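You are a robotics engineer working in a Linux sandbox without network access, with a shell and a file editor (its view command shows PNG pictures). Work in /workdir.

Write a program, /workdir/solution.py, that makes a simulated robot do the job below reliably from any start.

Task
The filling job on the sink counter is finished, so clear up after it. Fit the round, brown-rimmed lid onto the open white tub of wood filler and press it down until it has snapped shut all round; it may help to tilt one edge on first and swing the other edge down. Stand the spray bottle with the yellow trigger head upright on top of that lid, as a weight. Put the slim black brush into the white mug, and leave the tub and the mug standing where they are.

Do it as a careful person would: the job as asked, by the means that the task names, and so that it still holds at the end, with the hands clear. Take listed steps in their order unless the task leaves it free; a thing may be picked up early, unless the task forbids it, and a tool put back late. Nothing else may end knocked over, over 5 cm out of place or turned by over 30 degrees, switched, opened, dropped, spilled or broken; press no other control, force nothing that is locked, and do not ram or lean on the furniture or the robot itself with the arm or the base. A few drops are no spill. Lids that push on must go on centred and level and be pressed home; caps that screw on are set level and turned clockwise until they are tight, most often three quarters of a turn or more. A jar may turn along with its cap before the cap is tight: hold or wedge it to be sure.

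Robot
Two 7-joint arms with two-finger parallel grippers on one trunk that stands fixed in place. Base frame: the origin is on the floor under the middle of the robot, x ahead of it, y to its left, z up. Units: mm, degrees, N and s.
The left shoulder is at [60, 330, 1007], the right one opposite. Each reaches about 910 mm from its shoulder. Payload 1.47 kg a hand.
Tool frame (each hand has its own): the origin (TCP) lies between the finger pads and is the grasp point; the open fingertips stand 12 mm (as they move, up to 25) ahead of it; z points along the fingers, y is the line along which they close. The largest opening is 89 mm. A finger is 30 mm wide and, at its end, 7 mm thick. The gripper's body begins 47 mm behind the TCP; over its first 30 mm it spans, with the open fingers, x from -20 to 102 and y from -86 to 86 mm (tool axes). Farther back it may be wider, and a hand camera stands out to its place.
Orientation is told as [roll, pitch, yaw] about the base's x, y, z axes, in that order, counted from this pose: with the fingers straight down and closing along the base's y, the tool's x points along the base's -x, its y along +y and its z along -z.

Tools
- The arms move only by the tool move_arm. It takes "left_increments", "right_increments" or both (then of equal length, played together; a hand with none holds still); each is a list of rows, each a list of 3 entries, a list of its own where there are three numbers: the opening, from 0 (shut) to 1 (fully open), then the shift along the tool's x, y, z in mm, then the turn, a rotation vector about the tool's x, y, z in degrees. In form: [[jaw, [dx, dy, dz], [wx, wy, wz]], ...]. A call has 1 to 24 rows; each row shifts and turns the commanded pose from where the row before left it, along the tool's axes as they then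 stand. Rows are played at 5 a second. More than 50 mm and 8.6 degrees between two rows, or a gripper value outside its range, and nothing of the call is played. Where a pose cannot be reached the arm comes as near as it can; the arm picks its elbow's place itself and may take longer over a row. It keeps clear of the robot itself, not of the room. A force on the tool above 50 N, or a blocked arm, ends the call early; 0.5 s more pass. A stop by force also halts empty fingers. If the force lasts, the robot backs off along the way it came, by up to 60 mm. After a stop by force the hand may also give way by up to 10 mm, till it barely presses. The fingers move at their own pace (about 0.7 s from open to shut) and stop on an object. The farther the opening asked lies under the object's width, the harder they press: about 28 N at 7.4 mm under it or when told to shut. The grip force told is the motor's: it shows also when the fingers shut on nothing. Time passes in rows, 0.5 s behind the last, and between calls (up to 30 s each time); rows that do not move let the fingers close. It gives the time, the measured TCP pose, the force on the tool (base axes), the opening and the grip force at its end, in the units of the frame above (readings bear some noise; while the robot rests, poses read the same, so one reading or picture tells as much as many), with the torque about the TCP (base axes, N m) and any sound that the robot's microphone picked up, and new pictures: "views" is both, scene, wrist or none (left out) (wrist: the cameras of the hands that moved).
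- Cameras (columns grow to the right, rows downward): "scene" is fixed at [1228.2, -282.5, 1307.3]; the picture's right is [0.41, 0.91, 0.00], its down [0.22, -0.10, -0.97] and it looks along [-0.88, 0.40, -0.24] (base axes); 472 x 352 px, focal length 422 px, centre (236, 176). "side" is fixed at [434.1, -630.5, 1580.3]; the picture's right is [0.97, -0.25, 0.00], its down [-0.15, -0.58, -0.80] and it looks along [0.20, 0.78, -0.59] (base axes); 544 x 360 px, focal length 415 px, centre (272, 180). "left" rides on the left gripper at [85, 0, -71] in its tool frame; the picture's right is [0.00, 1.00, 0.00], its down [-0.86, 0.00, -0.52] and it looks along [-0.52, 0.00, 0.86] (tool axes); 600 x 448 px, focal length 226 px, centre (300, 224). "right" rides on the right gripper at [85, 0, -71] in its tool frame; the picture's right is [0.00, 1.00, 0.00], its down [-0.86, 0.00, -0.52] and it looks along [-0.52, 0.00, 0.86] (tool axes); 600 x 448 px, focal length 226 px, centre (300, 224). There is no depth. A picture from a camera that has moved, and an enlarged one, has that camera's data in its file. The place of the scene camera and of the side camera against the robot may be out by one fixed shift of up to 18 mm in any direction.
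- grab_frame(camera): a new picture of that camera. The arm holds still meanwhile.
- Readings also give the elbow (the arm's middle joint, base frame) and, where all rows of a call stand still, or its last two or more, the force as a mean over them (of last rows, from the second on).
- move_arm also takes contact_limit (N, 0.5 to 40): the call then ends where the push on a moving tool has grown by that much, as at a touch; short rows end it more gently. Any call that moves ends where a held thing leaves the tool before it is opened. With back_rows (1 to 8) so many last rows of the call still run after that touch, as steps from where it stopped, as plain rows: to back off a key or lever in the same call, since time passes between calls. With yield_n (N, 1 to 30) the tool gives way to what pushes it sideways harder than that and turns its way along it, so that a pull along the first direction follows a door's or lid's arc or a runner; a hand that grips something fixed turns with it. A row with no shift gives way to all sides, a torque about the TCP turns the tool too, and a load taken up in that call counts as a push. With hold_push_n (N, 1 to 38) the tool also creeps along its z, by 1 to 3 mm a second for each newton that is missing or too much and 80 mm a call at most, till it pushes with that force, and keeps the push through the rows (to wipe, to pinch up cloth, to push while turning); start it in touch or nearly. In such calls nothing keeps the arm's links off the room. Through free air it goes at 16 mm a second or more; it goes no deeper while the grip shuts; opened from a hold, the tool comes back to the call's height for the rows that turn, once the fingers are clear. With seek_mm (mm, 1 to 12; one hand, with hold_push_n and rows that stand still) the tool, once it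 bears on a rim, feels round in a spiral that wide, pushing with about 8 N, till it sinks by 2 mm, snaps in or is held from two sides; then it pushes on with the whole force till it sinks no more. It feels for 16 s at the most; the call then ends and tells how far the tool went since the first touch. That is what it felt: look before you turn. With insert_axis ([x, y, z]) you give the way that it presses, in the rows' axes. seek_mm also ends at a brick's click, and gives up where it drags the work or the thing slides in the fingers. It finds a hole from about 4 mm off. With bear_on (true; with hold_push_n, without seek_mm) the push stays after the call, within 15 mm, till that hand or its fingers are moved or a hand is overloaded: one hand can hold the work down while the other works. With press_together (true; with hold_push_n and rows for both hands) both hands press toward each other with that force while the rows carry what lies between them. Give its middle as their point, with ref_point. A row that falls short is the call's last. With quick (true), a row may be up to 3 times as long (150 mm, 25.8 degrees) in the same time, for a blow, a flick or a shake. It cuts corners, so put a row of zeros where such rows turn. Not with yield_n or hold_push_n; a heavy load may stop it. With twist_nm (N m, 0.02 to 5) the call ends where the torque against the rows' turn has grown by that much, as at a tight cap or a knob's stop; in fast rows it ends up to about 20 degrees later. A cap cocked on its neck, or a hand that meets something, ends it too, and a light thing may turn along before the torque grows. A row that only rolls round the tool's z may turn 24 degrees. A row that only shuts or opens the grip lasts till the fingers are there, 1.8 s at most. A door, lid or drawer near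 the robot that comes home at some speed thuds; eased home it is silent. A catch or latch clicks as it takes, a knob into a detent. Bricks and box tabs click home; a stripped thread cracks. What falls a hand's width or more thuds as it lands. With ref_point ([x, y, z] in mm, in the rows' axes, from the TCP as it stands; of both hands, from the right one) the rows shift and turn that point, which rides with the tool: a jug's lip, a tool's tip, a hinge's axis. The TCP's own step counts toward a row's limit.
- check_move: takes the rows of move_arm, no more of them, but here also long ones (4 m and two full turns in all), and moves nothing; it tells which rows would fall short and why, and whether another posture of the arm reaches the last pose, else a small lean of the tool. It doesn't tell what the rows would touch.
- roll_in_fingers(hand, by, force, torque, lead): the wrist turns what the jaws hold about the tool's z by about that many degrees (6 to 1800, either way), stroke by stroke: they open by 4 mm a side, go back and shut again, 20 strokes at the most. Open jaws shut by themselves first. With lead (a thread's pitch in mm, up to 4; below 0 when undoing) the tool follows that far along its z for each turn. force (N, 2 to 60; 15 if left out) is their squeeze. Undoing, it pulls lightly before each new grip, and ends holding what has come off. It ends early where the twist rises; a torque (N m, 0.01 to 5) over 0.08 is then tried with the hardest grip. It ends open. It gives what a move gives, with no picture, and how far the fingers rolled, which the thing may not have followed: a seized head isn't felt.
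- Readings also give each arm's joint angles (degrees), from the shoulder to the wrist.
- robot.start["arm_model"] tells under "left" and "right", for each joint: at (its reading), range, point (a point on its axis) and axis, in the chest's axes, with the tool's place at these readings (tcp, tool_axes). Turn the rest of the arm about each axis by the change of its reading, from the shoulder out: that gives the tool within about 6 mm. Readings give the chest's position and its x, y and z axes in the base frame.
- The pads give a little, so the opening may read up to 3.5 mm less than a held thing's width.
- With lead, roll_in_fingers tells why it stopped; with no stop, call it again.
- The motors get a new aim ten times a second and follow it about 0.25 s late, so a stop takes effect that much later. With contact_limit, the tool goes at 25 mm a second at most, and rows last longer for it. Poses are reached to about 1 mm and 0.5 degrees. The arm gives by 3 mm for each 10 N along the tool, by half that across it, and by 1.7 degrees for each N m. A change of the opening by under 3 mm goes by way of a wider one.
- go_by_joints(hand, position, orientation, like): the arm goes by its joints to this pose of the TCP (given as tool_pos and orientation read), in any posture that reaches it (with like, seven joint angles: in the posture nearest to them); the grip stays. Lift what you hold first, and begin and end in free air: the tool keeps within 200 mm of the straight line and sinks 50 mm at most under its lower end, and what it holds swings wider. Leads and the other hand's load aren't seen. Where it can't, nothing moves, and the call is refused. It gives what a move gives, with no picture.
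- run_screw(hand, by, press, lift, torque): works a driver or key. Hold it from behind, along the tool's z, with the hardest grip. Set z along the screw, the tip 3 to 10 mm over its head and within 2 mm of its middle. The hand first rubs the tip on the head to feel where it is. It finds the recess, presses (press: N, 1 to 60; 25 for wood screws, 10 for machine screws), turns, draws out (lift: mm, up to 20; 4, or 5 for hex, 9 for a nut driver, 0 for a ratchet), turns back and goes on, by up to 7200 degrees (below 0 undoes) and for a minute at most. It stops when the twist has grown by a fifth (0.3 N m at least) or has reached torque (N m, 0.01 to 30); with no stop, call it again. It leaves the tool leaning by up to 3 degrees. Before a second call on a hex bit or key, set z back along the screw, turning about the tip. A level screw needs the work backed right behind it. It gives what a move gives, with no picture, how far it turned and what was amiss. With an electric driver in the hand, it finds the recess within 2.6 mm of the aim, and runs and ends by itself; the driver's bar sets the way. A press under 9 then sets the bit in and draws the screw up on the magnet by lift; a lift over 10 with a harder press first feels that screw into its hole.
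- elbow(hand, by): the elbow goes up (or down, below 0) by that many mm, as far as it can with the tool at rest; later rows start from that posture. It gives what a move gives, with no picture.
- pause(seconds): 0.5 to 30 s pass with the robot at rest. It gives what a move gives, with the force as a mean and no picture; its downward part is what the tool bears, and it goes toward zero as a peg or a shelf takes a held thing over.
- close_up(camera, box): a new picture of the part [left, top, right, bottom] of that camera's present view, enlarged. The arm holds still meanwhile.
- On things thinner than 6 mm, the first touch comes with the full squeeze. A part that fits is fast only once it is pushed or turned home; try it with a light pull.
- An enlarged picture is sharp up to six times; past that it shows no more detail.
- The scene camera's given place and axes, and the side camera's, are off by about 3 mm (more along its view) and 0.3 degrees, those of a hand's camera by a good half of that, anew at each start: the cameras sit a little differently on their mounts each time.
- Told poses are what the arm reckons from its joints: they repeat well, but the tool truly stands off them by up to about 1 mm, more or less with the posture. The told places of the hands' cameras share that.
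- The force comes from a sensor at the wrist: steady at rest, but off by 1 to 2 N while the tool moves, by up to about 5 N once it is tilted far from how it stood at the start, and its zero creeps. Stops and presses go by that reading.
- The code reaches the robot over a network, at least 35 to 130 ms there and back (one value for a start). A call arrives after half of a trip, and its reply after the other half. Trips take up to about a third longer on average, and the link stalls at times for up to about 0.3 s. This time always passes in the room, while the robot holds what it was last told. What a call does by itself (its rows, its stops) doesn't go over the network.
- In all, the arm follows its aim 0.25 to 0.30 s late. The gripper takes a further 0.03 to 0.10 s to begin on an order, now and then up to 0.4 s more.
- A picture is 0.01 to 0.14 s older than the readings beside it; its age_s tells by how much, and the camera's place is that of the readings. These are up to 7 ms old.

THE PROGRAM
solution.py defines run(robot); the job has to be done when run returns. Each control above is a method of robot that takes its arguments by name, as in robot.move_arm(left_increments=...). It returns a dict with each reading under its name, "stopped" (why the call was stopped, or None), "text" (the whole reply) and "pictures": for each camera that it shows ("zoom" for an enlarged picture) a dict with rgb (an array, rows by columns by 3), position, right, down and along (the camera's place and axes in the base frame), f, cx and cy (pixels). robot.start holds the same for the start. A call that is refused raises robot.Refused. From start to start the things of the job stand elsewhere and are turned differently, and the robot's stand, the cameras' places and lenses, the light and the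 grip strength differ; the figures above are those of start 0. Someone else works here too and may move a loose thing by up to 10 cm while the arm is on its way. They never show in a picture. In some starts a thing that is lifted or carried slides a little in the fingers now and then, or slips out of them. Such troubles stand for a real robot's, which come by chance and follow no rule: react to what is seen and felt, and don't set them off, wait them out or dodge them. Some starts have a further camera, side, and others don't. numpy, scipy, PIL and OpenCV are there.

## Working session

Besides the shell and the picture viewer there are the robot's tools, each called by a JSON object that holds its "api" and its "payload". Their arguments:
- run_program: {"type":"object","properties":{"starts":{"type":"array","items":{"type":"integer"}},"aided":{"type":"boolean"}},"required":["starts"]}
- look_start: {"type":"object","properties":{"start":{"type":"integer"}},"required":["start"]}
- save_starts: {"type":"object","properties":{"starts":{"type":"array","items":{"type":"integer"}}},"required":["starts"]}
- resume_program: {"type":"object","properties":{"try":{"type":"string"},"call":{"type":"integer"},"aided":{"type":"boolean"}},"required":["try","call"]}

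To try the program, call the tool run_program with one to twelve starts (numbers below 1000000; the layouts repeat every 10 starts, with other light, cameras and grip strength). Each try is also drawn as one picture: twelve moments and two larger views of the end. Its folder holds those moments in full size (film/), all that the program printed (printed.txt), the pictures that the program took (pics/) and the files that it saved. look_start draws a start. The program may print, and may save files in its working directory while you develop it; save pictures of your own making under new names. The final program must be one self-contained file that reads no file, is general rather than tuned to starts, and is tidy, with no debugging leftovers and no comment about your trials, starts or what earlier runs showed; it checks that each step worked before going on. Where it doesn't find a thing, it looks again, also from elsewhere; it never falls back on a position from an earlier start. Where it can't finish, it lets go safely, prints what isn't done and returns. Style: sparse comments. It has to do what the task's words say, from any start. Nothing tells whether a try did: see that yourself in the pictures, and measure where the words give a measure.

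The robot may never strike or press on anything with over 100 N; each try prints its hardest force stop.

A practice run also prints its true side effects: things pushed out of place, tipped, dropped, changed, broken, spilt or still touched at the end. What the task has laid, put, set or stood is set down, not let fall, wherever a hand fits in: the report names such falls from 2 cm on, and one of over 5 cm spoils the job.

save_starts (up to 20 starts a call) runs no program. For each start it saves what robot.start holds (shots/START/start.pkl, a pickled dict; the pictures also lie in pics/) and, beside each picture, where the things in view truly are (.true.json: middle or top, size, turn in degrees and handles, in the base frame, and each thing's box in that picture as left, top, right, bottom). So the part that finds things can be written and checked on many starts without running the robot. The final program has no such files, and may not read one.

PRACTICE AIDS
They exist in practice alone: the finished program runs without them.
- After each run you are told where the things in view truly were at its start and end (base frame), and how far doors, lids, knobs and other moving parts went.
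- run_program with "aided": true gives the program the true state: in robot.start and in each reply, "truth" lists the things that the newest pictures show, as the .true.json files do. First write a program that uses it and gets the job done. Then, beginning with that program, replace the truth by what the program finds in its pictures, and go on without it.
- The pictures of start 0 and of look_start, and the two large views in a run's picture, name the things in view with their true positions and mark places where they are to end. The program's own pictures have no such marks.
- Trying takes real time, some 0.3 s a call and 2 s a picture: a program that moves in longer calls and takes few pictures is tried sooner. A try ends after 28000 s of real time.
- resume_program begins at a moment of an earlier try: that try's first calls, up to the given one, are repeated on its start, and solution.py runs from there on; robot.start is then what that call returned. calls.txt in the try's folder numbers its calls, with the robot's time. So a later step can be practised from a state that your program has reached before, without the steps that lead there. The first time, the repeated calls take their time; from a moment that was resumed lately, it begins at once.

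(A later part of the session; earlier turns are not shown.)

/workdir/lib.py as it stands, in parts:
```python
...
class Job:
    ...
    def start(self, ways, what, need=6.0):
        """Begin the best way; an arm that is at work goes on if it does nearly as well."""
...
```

{"api": "resume_program", "payload": {"try": "045_start56", "call": 296, "aided": true}}

```text
start 56: the program ran to its end; ended at 338 s after 15 calls; force stops 0; side effects: spray bottle is still touched; picture: runs/046_start56/film.png
truly, at the start (base frame, mm): wood filler tub middle [654.0, -139.0, 990.0], turned -31.0 degrees; spray bottle of green cleaner middle [630.0, 169.0, 1064.0], turned -45.0 degrees; lid middle [546.0, -249.0, 950.0], turned -45.0 degrees; black detail brush middle [584.0, -13.0, 949.0], turned 62.0 degrees; enamel mug middle [771.0, -32.0, 985.0], turned 100.0 degrees; spray trigger middle [610.0, 190.0, 1196.0], turned to -0.0 degrees (shut 0.0, open 18.0); spray head middle [625.0, 175.0, 1100.0], turned -45.0 degrees
truly, at the end (base frame, mm): wood filler tub middle [650.0, -137.0, 990.0], turned -30.0 degrees; spray bottle of green cleaner middle [650.0, -139.0, 1240.0], turned -71.0 degrees; lid middle [650.0, -137.0, 1033.0], turned -42.0 degrees; black detail brush middle [584.0, -13.0, 949.0], turned 62.0 degrees; enamel mug middle [771.0, -32.0, 985.0], turned 100.0 degrees; spray trigger middle [639.0, -111.0, 1372.0], turned to -0.0 degrees (shut 0.0, open 18.0); spray head middle [647.0, -131.0, 1276.0], turned -71.0 degrees; swing spout middle [954.0, -288.0, 1069.0], turned to 0.0 degrees (shut -35.0, open 70.0)
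truly, parts that move: spray trigger turns from 0 (shut) to 18 (open) degrees: -0 at the start, -0 to -0 on the way, -0 at the end; swing spout turns from -35 (shut) to 70 (open) degrees: 0 at the start, 0 to 0 on the way, 0 at the end; hot tap turns from 0 (shut) to 85 (open) degrees: 0 at the start, 0 to 0 on the way, 0 at the end; cold tap turns from 0 (shut) to 85 (open) degrees: 0 at the start, 0 to 0 on the way, 0 at the end
clock: 314.4
left_tool_pos: [641.8, -138.4, 1305.6]
left_orientation: [-153.2, 90.0, 28.5]
left_ft_force: [0.0, -0.6, -5.1]
left_mean force: [-0.04, -0.61, -5.28]
left_moment: [0.0, 0.21, 0.09]
left_opening: 48.4
left_grasp_force: 26.9
left_joint angles: [19.5, 32.8, 51.2, 68.0, -115.2, 67.5, 90.1]
left_elbow: [221.9, 229.0, 1234.8]
right_tool_pos: [317.4, -264.9, 1355.6]
right_orientation: [0.3, -34.9, 33.8]
right_ft_force: [0.1, 0.1, 0.4]
right_mean force: [-0.1, -0.1, 0.23]
right_moment: [0.0, 0.04, -0.05]
right_opening: 0.0
right_grasp_force: 22.9
right_joint angles: [-59.9, -45.5, 10.9, 92.9, 49.9, 117.8, 124.2]
right_elbow: [-18.0, -175.0, 1249.0]
chest position: [0.0, -0.2, 1007.0]
chest axes: [[1.0, 0.0, -0.0001], [0.0, 1.0, 0.0], [0.0001, 0.0, 1.0]]
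0.6 [-0.2, -0.7, -5.3] [-0.01, 0.19, 0.1] 48.4
0.6 [0.0, -0.6, -5.3] [-0.01, 0.19, 0.09] 48.4
0.6 [-0.1, -0.7, -5.5] [-0.01, 0.16, 0.1] 48.4
0.6 [0.1, -0.7, -5.2] [-0.02, 0.19, 0.11] 48.4
0.6 [0.2, -0.6, -5.4] [-0.01, 0.17, 0.09] 48.4
0.6 [0.3, -0.7, -5.2] [0.0, 0.19, 0.11] 48.4
2 [0.5, -0.4, -5.3] [0.0, 0.19, 0.07] 48.4
2 [0.5, -0.6, -5.3] [0.0, 0.18, 0.1] 48.4
2 [0.5, -0.7, -5.3] [-0.01, 0.19, 0.11] 48.4
0.6 [0.4, -0.9, -5.2] [0.0, 0.21, 0.14] 48.4
0.6 [0.4, -0.8, -5.2] [-0.01, 0.2, 0.12] 48.4
0.6 [0.4, -0.6, -5.2] [-0.01, 0.19, 0.09] 48.4
[0.4, -0.6, -5.1] [-0.01, 0.21, 0.1] 48.4
[0.4, -0.5, -5.2] [-0.01, 0.2, 0.07] 48.4
[0.6, -0.4, -5.1] [-0.02, 0.2, 0.07] 48.4
clock: 337.9
left_tool_pos: [641.9, -138.4, 1305.6]
left_orientation: [-152.1, 90.0, 29.7]
left_ft_force: [0.6, -0.4, -5.1]
left_mean force: [0.46, -0.52, -5.21]
left_moment: [-0.02, 0.2, 0.07]
left_opening: 48.4
left_grasp_force: 27.4
left_joint angles: [19.5, 32.8, 51.2, 68.0, -115.2, 67.5, 90.1]
left_elbow: [221.9, 229.0, 1234.8]
right_tool_pos: [317.4, -264.9, 1355.6]
right_orientation: [0.3, -34.9, 33.8]
right_ft_force: [0.1, -0.3, 0.1]
right_mean force: [-0.04, -0.1, 0.22]
right_moment: [0.07, 0.02, -0.03]
right_opening: 0.0
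right_grasp_force: 22.4
right_joint angles: [-59.9, -45.5, 10.9, 92.9, 49.9, 117.8, 124.2]
right_elbow: [-18.0, -175.0, 1249.0]
left joints allow a turn about the tool's z of: [260.0, -90.0]
chest position: [0.0, -0.2, 1007.0]
chest axes: [[1.0, 0.0, -0.0001], [0.0, 1.0, 0.0], [0.0001, 0.0, 1.0]]
```

```bash
cd /workdir && cat > solution.py <<'E'
import numpy as np,cv2
def run(robot):
    ims=[]
    def snap():
        for c in ('scene','side'):
            r=robot.grab_frame(camera=c); t={t['name']:t for t in r['truth']}; b=t['spray bottle of green cleaner']
            x0,y0,x1,y1=b['box']; cx,cy=(x0+x1)/2,(y0+y1)/2; im=r['pictures'][c]['rgb']; H,W=im.shape[:2]
            box=[max(0,cx-110),max(0,cy-110),min(W,cx+110),min(H,cy+110)]
            ims.append(cv2.resize(robot.close_up(camera=c,box=[int(v) for v in box])['pictures']['zoom']['rgb'],(400,400)))
        print(b['centre'],b['tilt'],r['left_tool_pos'],r['left_opening'],r['left_ft_force'])
    snap()
    for i in range(3):
        robot.move_arm(left_increments=[[76/89,[0,0,-10],[0,0,0]]]*3); snap()
    cv2.imwrite('/workdir/pics/m.png',np.vstack([np.hstack(ims[0::2]),np.hstack(ims[1::2])])[...,::-1])
E
```

```text
(no output)
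```

{"api": "resume_program", "payload": {"try": "045_start56", "call": 396, "aided": true}}

```text
start 56: the program crashed; ended at 389 s after 1 calls; force stops 0; side effects: spray bottle is still touched; picture: runs/047_start56/film.png
truly, at the start (base frame, mm): wood filler tub middle [654.0, -139.0, 990.0], turned -31.0 degrees; spray bottle of green cleaner middle [630.0, 169.0, 1064.0], turned -45.0 degrees; lid middle [546.0, -249.0, 950.0], turned -45.0 degrees; black detail brush middle [584.0, -13.0, 949.0], turned 62.0 degrees; enamel mug middle [771.0, -32.0, 985.0], turned 100.0 degrees; spray trigger middle [610.0, 190.0, 1196.0], turned to -0.0 degrees (shut 0.0, open 18.0); spray head middle [625.0, 175.0, 1100.0], turned -45.0 degrees
truly, at the end (base frame, mm): wood filler tub middle [650.0, -137.0, 990.0], turned -30.0 degrees; spray bottle of green cleaner middle [646.0, -139.0, 1157.0], turned -71.0 degrees; lid middle [650.0, -137.0, 1033.0], turned -42.0 degrees; black detail brush middle [584.0, -13.0, 949.0], turned 62.0 degrees; enamel mug middle [771.0, -32.0, 985.0], turned 100.0 degrees; spray trigger middle [636.0, -112.0, 1289.0], turned to -0.0 degrees (shut 0.0, open 18.0); spray head middle [643.0, -132.0, 1193.0], turned -71.0 degrees; swing spout middle [954.0, -288.0, 1069.0], turned to 0.0 degrees (shut -35.0, open 70.0); hot tap middle [990.0, -213.0, 999.0], turned to 0.0 degrees (shut 0.0, open 85.0)
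truly, parts that move: spray trigger turns from 0 (shut) to 18 (open) degrees: -0 at the start, -0 to -0 on the way, -0 at the end; swing spout turns from -35 (shut) to 70 (open) degrees: 0 at the start, 0 to 0 on the way, 0 at the end; hot tap turns from 0 (shut) to 85 (open) degrees: 0 at the start, 0 to 0 on the way, 0 at the end
Traceback (most recent call last):
  File "solution.py", line 11, in run
    snap()
    ~~~~^^
  File "solution.py", line 7, in snap
    x0,y0,x1,y1=b['box']; cx,cy=(x0+x1)/2,(y0+y1)/2; im=r['pictures'][c]['rgb']; H,W=im.shape[:2]
                ~^^^^^^^
KeyError: 'box'
```

View /workdir/pics/m.png

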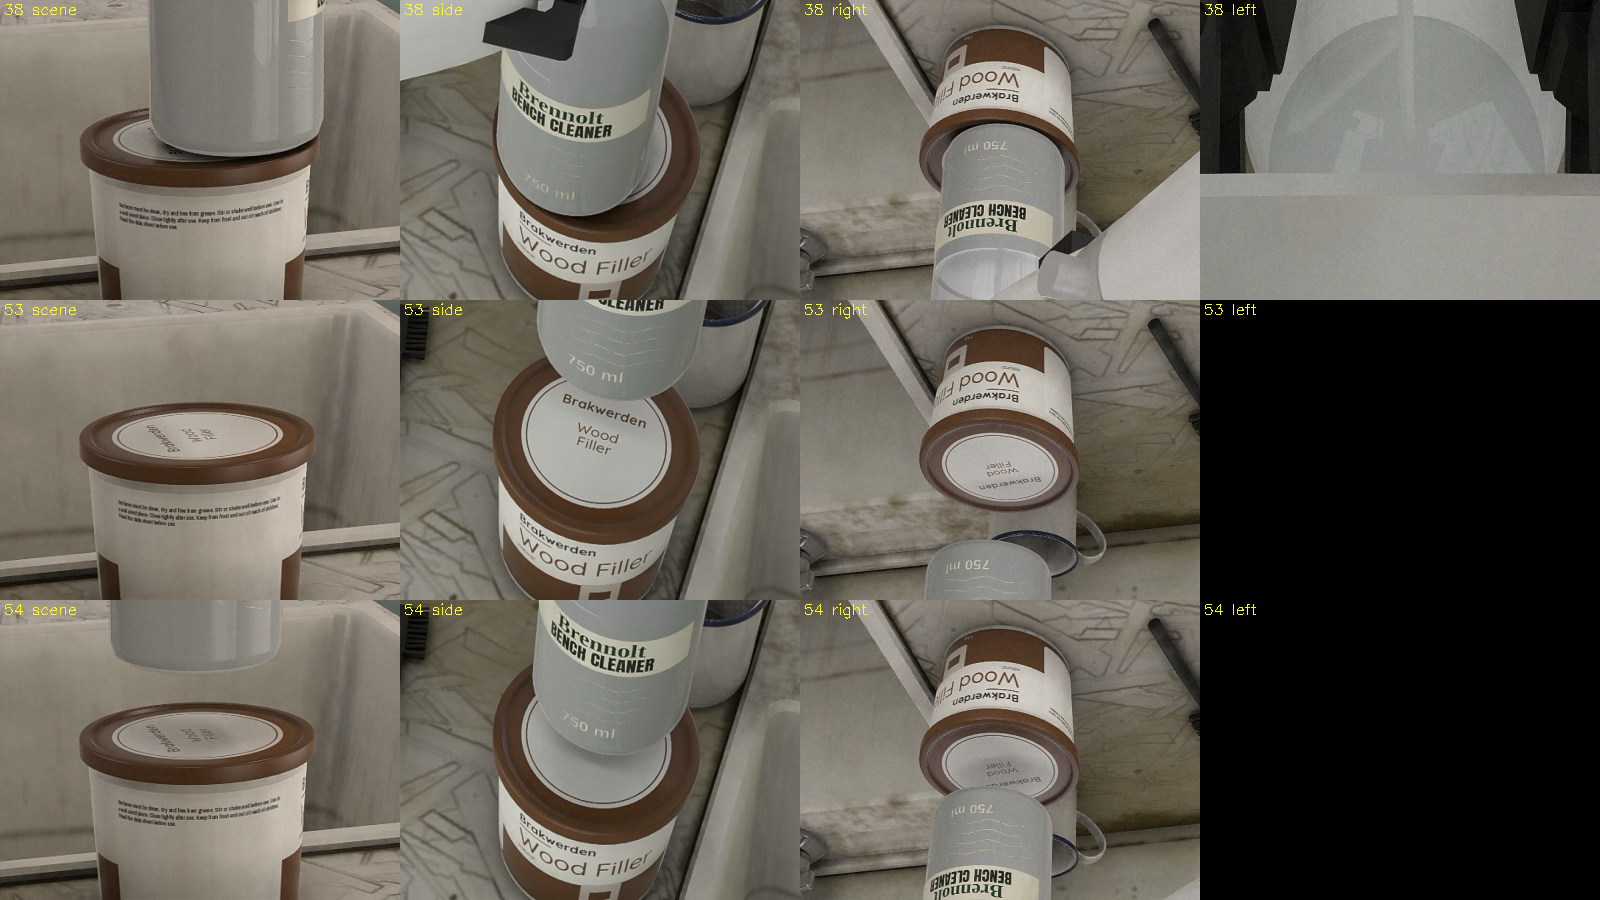

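```bash
cd /workdir && cat > solution.py <<'E'
import numpy as np,cv2
def run(robot):
    ims=[]
    def snap():
        for c in ('scene','side'):
            r=robot.grab_frame(camera=c); t={t['name']:t for t in r['truth']}; b=t['spray bottle of green cleaner']; p=r['pictures'][c]
            d=np.array([630,-139,1200.])-p['position']; z=d@p['along']; cx,cy=p['cx']+p['f']*(d@p['right'])/z,p['cy']+p['f']*(d@p['down'])/z; H,W=p['rgb'].shape[:2]; h=p['f']*190/z
            box=[max(0,cx-h),max(0,cy-h),min(W,cx+h),min(H,cy+h)]
            ims.append(cv2.resize(robot.close_up(camera=c,box=[int(v) for v in box])['pictures']['zoom']['rgb'],(400,400)))
        print(b['centre'],b['tilt'],r['left_tool_pos'],r['left_opening'],r['left_ft_force'])
    snap()
    for i in range(3):
        robot.move_arm(left_increments=[[76/89,[0,0,-10],[0,0,0]]]*3); snap()
    cv2.imwrite('/workdir/pics/m.png',np.vstack([np.hstack(ims[0::2]),np.hstack(ims[1::2])])[...,::-1])
E
```

```text
(no output)
```

{"api": "resume_program", "payload": {"try": "045_start56", "call": 396, "aided": true}}

```text
start 56: the program crashed; ended at 389 s after 4 calls; force stops 0; side effects: spray bottle is still touched; picture: runs/048_start56/film.png
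truly, at the start (base frame, mm): wood filler tub middle [654.0, -139.0, 990.0], turned -31.0 degrees; spray bottle of green cleaner middle [630.0, 169.0, 1064.0], turned -45.0 degrees; lid middle [546.0, -249.0, 950.0], turned -45.0 degrees; black detail brush middle [584.0, -13.0, 949.0], turned 62.0 degrees; enamel mug middle [771.0, -32.0, 985.0], turned 100.0 degrees; spray trigger middle [610.0, 190.0, 1196.0], turned to -0.0 degrees (shut 0.0, open 18.0); spray head middle [625.0, 175.0, 1100.0], turned -45.0 degrees
truly, at the end (base frame, mm): wood filler tub middle [650.0, -137.0, 990.0], turned -30.0 degrees; spray bottle of green cleaner middle [646.0, -139.0, 1157.0], turned -71.0 degrees; lid middle [650.0, -137.0, 1033.0], turned -42.0 degrees; black detail brush middle [584.0, -13.0, 949.0], turned 62.0 degrees; enamel mug middle [771.0, -32.0, 985.0], turned 100.0 degrees; spray trigger middle [636.0, -112.0, 1289.0], turned to -0.0 degrees (shut 0.0, open 18.0); spray head middle [643.0, -132.0, 1193.0], turned -71.0 degrees; swing spout middle [954.0, -288.0, 1069.0], turned to 0.0 degrees (shut -35.0, open 70.0); hot tap middle [990.0, -213.0, 999.0], turned to 0.0 degrees (shut 0.0, open 85.0)
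truly, parts that move: spray trigger turns from 0 (shut) to 18 (open) degrees: -0 at the start, -0 to -0 on the way, -0 at the end; swing spout turns from -35 (shut) to 70 (open) degrees: 0 at the start, 0 to 0 on the way, 0 at the end; hot tap turns from 0 (shut) to 85 (open) degrees: 0 at the start, 0 to 0 on the way, 0 at the end
Traceback (most recent call last):
  File "solution.py", line 11, in run
    snap()
    ~~~~^^
  File "solution.py", line 10, in snap
    print(b['centre'],b['tilt'],r['left_tool_pos'],r['left_opening'],r['left_ft_force'])
                                ~^^^^^^^^^^^^^^^^^
KeyError: 'left_tool_pos'
```

View /workdir/pics/m.png

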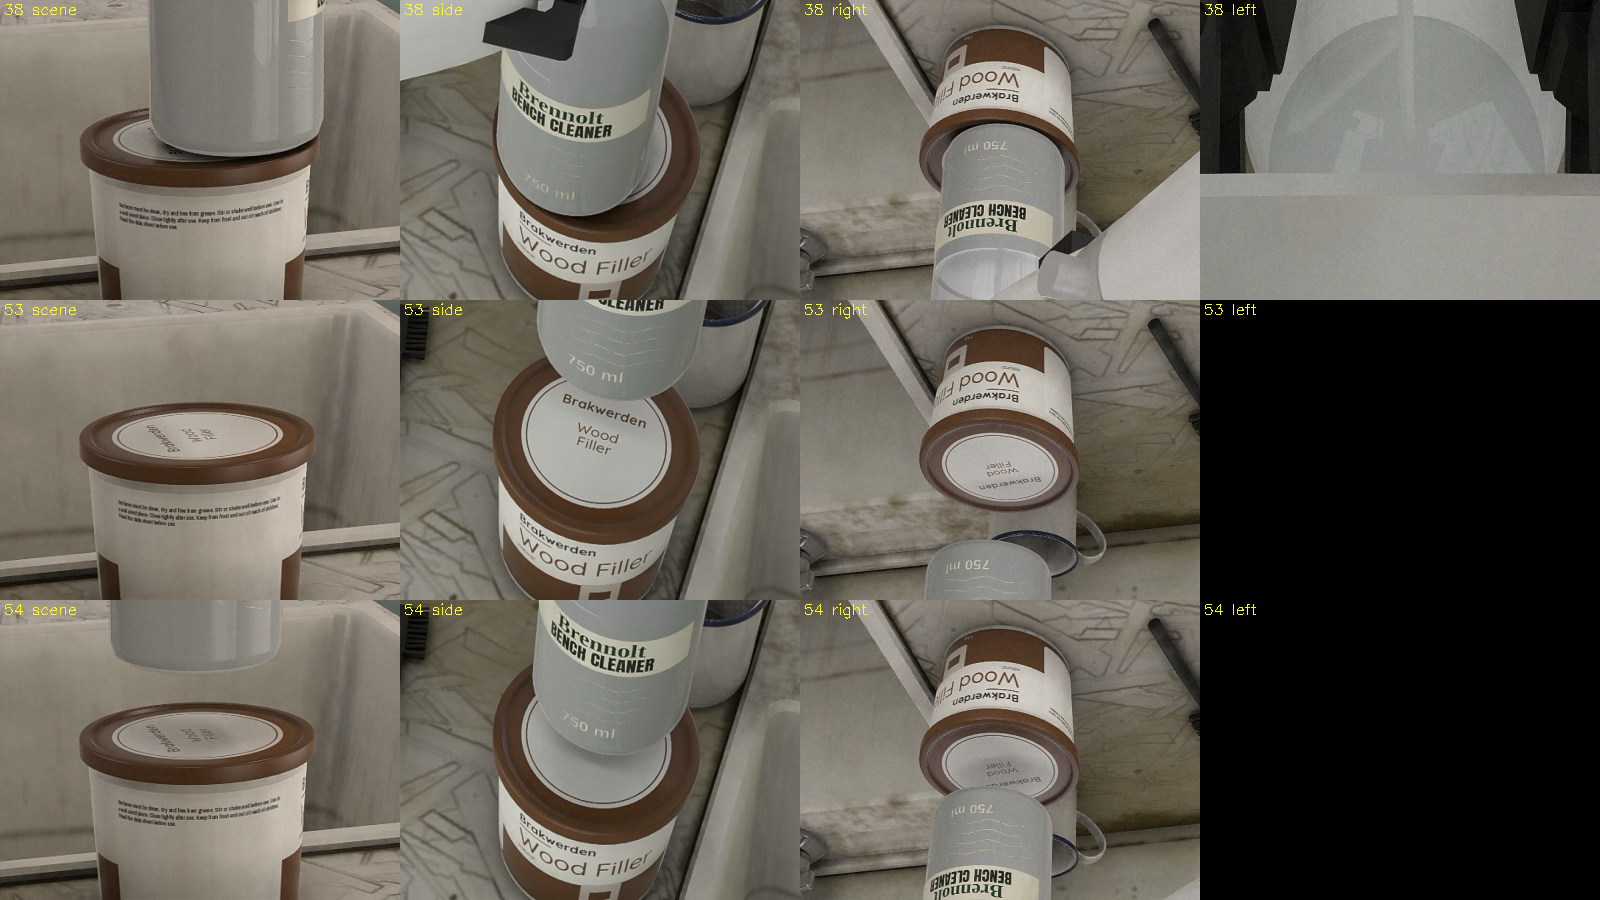

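```bash
cd /workdir && sed -i "s/^        print(b\['centre'\]/        r=robot.pause(seconds=.5); print(b['centre']/" solution.py && sed -i "s/^    snap()$/    snap(); print(robot.start['text'][:400])/" solution.py && cat solution.py | tail -7
```

```text
            box=[max(0,cx-h),max(0,cy-h),min(W,cx+h),min(H,cy+h)]
            ims.append(cv2.resize(robot.close_up(camera=c,box=[int(v) for v in box])['pictures']['zoom']['rgb'],(400,400)))
        r=robot.pause(seconds=.5); print(b['centre'],b['tilt'],r['left_tool_pos'],r['left_opening'],r['left_ft_force'])
    snap(); print(robot.start['text'][:400])
    for i in range(3):
        robot.move_arm(left_increments=[[76/89,[0,0,-10],[0,0,0]]]*3); snap()
    cv2.imwrite('/workdir/pics/m.png',np.vstack([np.hstack(ims[0::2]),np.hstack(ims[1::2])])[...,::-1])
```

{"api": "resume_program", "payload": {"try": "045_start56", "call": 396, "aided": true}}

```text
start 56: the program ran to its end; ended at 398 s after 23 calls; force stops 0; side effects: filler tub was pushed out of place; spray bottle is still touched; picture: runs/049_start56/film.png
truly, at the start (base frame, mm): wood filler tub middle [654.0, -139.0, 990.0], turned -31.0 degrees; spray bottle of green cleaner middle [630.0, 169.0, 1064.0], turned -45.0 degrees; lid middle [546.0, -249.0, 950.0], turned -45.0 degrees; black detail brush middle [584.0, -13.0, 949.0], turned 62.0 degrees; enamel mug middle [771.0, -32.0, 985.0], turned 100.0 degrees; spray trigger middle [610.0, 190.0, 1196.0], turned to -0.0 degrees (shut 0.0, open 18.0); spray head middle [625.0, 175.0, 1100.0], turned -45.0 degrees
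truly, at the end (base frame, mm): wood filler tub middle [629.0, -138.0, 1003.0], turned -32.0 degrees; spray bottle of green cleaner middle [564.0, -142.0, 1157.0], turned -72.0 degrees; lid middle [613.0, -138.0, 1043.0], turned -44.0 degrees; black detail brush middle [584.0, -13.0, 949.0], turned 62.0 degrees; enamel mug middle [771.0, -32.0, 985.0], turned 100.0 degrees; spray trigger middle [508.0, -116.0, 1277.0], turned to -0.0 degrees (shut 0.0, open 18.0); spray head middle [549.0, -135.0, 1190.0], turned -72.0 degrees; swing spout middle [954.0, -288.0, 1069.0], turned to 0.0 degrees (shut -35.0, open 70.0)
truly, parts that move: spray trigger turns from 0 (shut) to 18 (open) degrees: -0 at the start, -0 to -0 on the way, -0 at the end; swing spout turns from -35 (shut) to 70 (open) degrees: 0 at the start, 0 to 0 on the way, 0 at the end; hot tap turns from 0 (shut) to 85 (open) degrees: 0 at the start, 0 to 0 on the way, 0 at the end
[646.0, -139.0, 1157.0] 0 [642.9, -138.7, 1195.8] 77.3 [0.3, -1.1, 10.3]
clock: 388.9
left_tool_pos: [642.9, -138.6, 1195.8]
left_orientation: [152.3, 89.4, -25.9]
left_ft_force: [0.3, -0.8, 10.2]
left_mean force: [0.25, -0.94, 10.29]
left_moment: [0.11, 0.09, 0.1]
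left_opening: 77.3
left_grasp_force: 5.5
left_joint angles: [41.5, 26.3, 12.4, 81.4, -107.4, 58.0, 110.9]
left_elbow: [183.9, 205.0, 1246.8]
right_tool_pos: [317.0, -264.8, 1355.8]
right_orientation: [0.2, -
[621.0, -138.0, 1160.0] 6 [615.1, -137.2, 1199.5] 77.3 [4.5, -1.1, 14.3]
[593.0, -140.0, 1160.0] 13 [583.7, -139.2, 1200.7] 77.3 [1.7, -1.5, 15.7]
[564.0, -142.0, 1157.0] 21 [552.3, -141.3, 1197.9] 77.6 [-1.2, -1.0, 14.4]
```

View /workdir/pics/m.png

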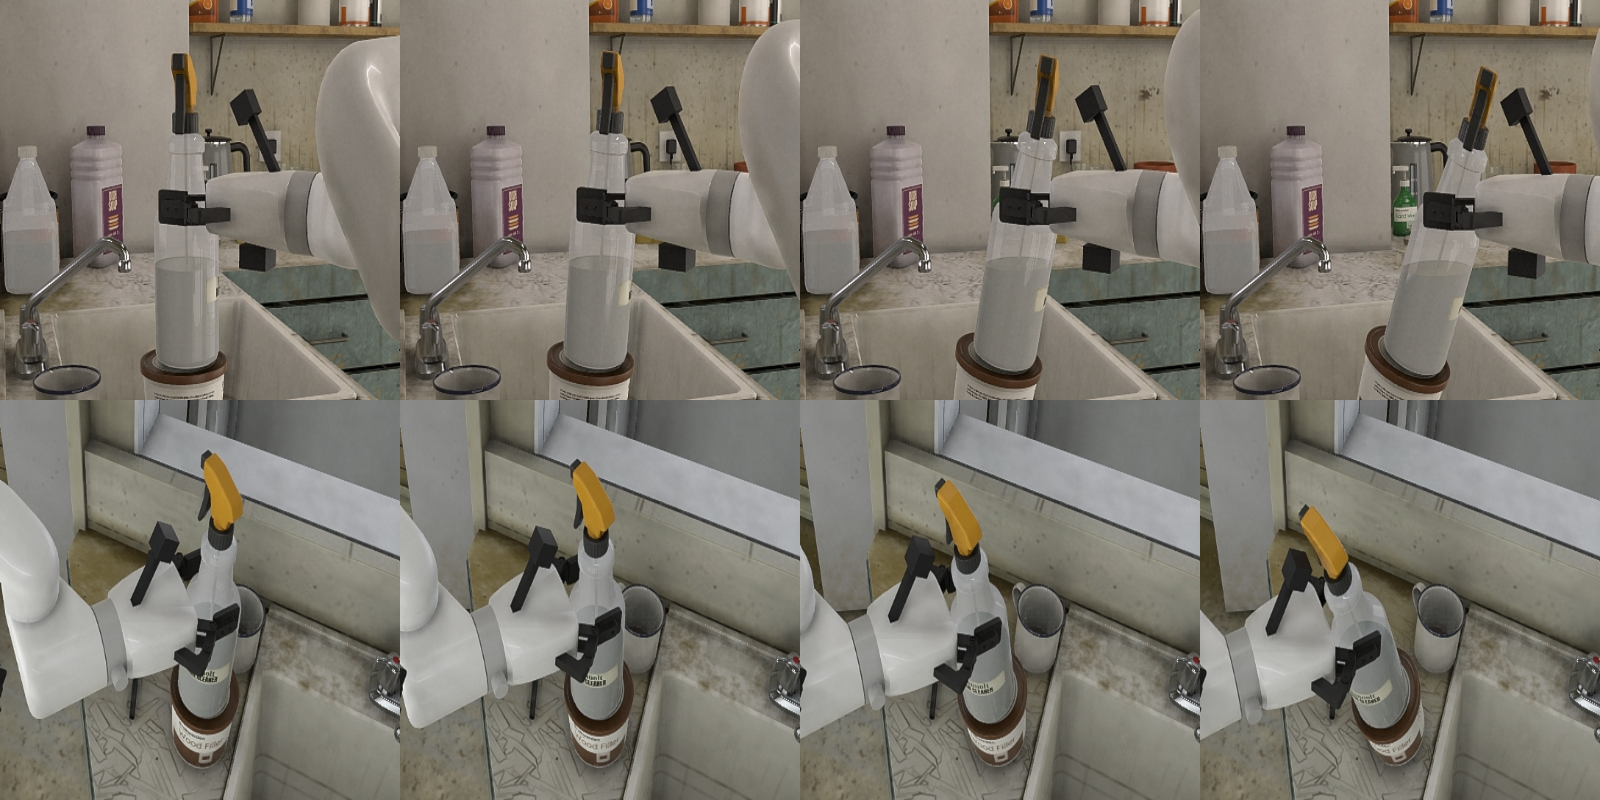

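```bash
cd /workdir && cat > solution.py <<'E'
import numpy as np,cv2
def run(robot):
    print(robot.start['stopped']); print('\n'.join(l for l in robot.start['text'].split('\n') if not l.startswith(('right','chest'))))
    for i in range(2):
        r=robot.pause(seconds=.6); print(r['left_tool_pos'],r['left_opening'],r['left_ft_force'])
    for i in range(2):
        r=robot.move_arm(left_increments=[[0,[0,0,0],[0,0,0]]]*2); print(r['left_tool_pos'],r['left_opening'],r['left_ft_force'])
    for i in range(2):
        r=robot.move_arm(left_increments=[[(52+6*i)/89,[-2.4,0,0],[0,0,0]]]*4); print(r['left_tool_pos'],r['left_opening'],r['left_ft_force'],r['stopped'])
E
```

```text
(no output)
```

{"api": "resume_program", "payload": {"try": "045_start56", "call": 387, "aided": true}}

```text
start 56: the program ran to its end; ended at 385 s after 6 calls; force stops 0; side effects: none; picture: runs/050_start56/film.png
truly, at the start (base frame, mm): wood filler tub middle [654.0, -139.0, 990.0], turned -31.0 degrees; spray bottle of green cleaner middle [630.0, 169.0, 1064.0], turned -45.0 degrees; lid middle [546.0, -249.0, 950.0], turned -45.0 degrees; black detail brush middle [584.0, -13.0, 949.0], turned 62.0 degrees; enamel mug middle [771.0, -32.0, 985.0], turned 100.0 degrees; spray trigger middle [610.0, 190.0, 1196.0], turned to -0.0 degrees (shut 0.0, open 18.0); spray head middle [625.0, 175.0, 1100.0], turned -45.0 degrees
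truly, at the end (base frame, mm): wood filler tub middle [650.0, -137.0, 990.0], turned -30.0 degrees; spray bottle of green cleaner middle [652.0, -141.0, 1157.0], turned -70.0 degrees; lid middle [650.0, -137.0, 1033.0], turned -42.0 degrees; black detail brush middle [584.0, -13.0, 949.0], turned 62.0 degrees; enamel mug middle [771.0, -32.0, 985.0], turned 100.0 degrees; spray trigger middle [642.0, -114.0, 1289.0], turned to -0.0 degrees (shut 0.0, open 18.0); spray head middle [649.0, -134.0, 1193.0], turned -70.0 degrees; swing spout middle [954.0, -288.0, 1069.0], turned to 0.0 degrees (shut -35.0, open 70.0); hot tap middle [990.0, -213.0, 999.0], turned to 0.0 degrees (shut 0.0, open 85.0)
truly, parts that move: spray trigger turns from 0 (shut) to 18 (open) degrees: -0 at the start, -0 to -0 on the way, -0 at the end; swing spout turns from -35 (shut) to 70 (open) degrees: 0 at the start, 0 to 0 on the way, 0 at the end; hot tap turns from 0 (shut) to 85 (open) degrees: 0 at the start, 0 to 0 on the way, 0 at the end
None
clock: 378.1
left_tool_pos: [642.7, -139.6, 1233.5]
left_orientation: [41.6, 89.9, -136.6]
left_ft_force: [0.2, -0.9, -5.3]
left_moment: [-0.01, 0.18, 0.14]
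left_opening: 47.6
left_grasp_force: 25.0
left_joint angles: [41.0, 25.8, 13.4, 76.9, -103.7, 57.0, 104.4]
left_elbow: [183.1, 207.1, 1249.0]
left joints allow a turn about the tool's z of: [280.0, -70.0]
[642.8, -139.5, 1233.9] 47.6 [0.2, -1.0, -5.1]
[642.8, -139.5, 1233.8] 47.6 [0.4, -0.9, -5.2]
[642.8, -139.5, 1233.8] 47.6 [0.4, -0.9, -5.1]
[642.8, -139.5, 1233.8] 47.6 [0.4, -0.8, -5.4]
[642.6, -139.3, 1224.6] 52.1 [0.4, -0.9, 0.2] None
[643.0, -139.1, 1214.4] 58.0 [0.5, -1.0, 0.6] None
```

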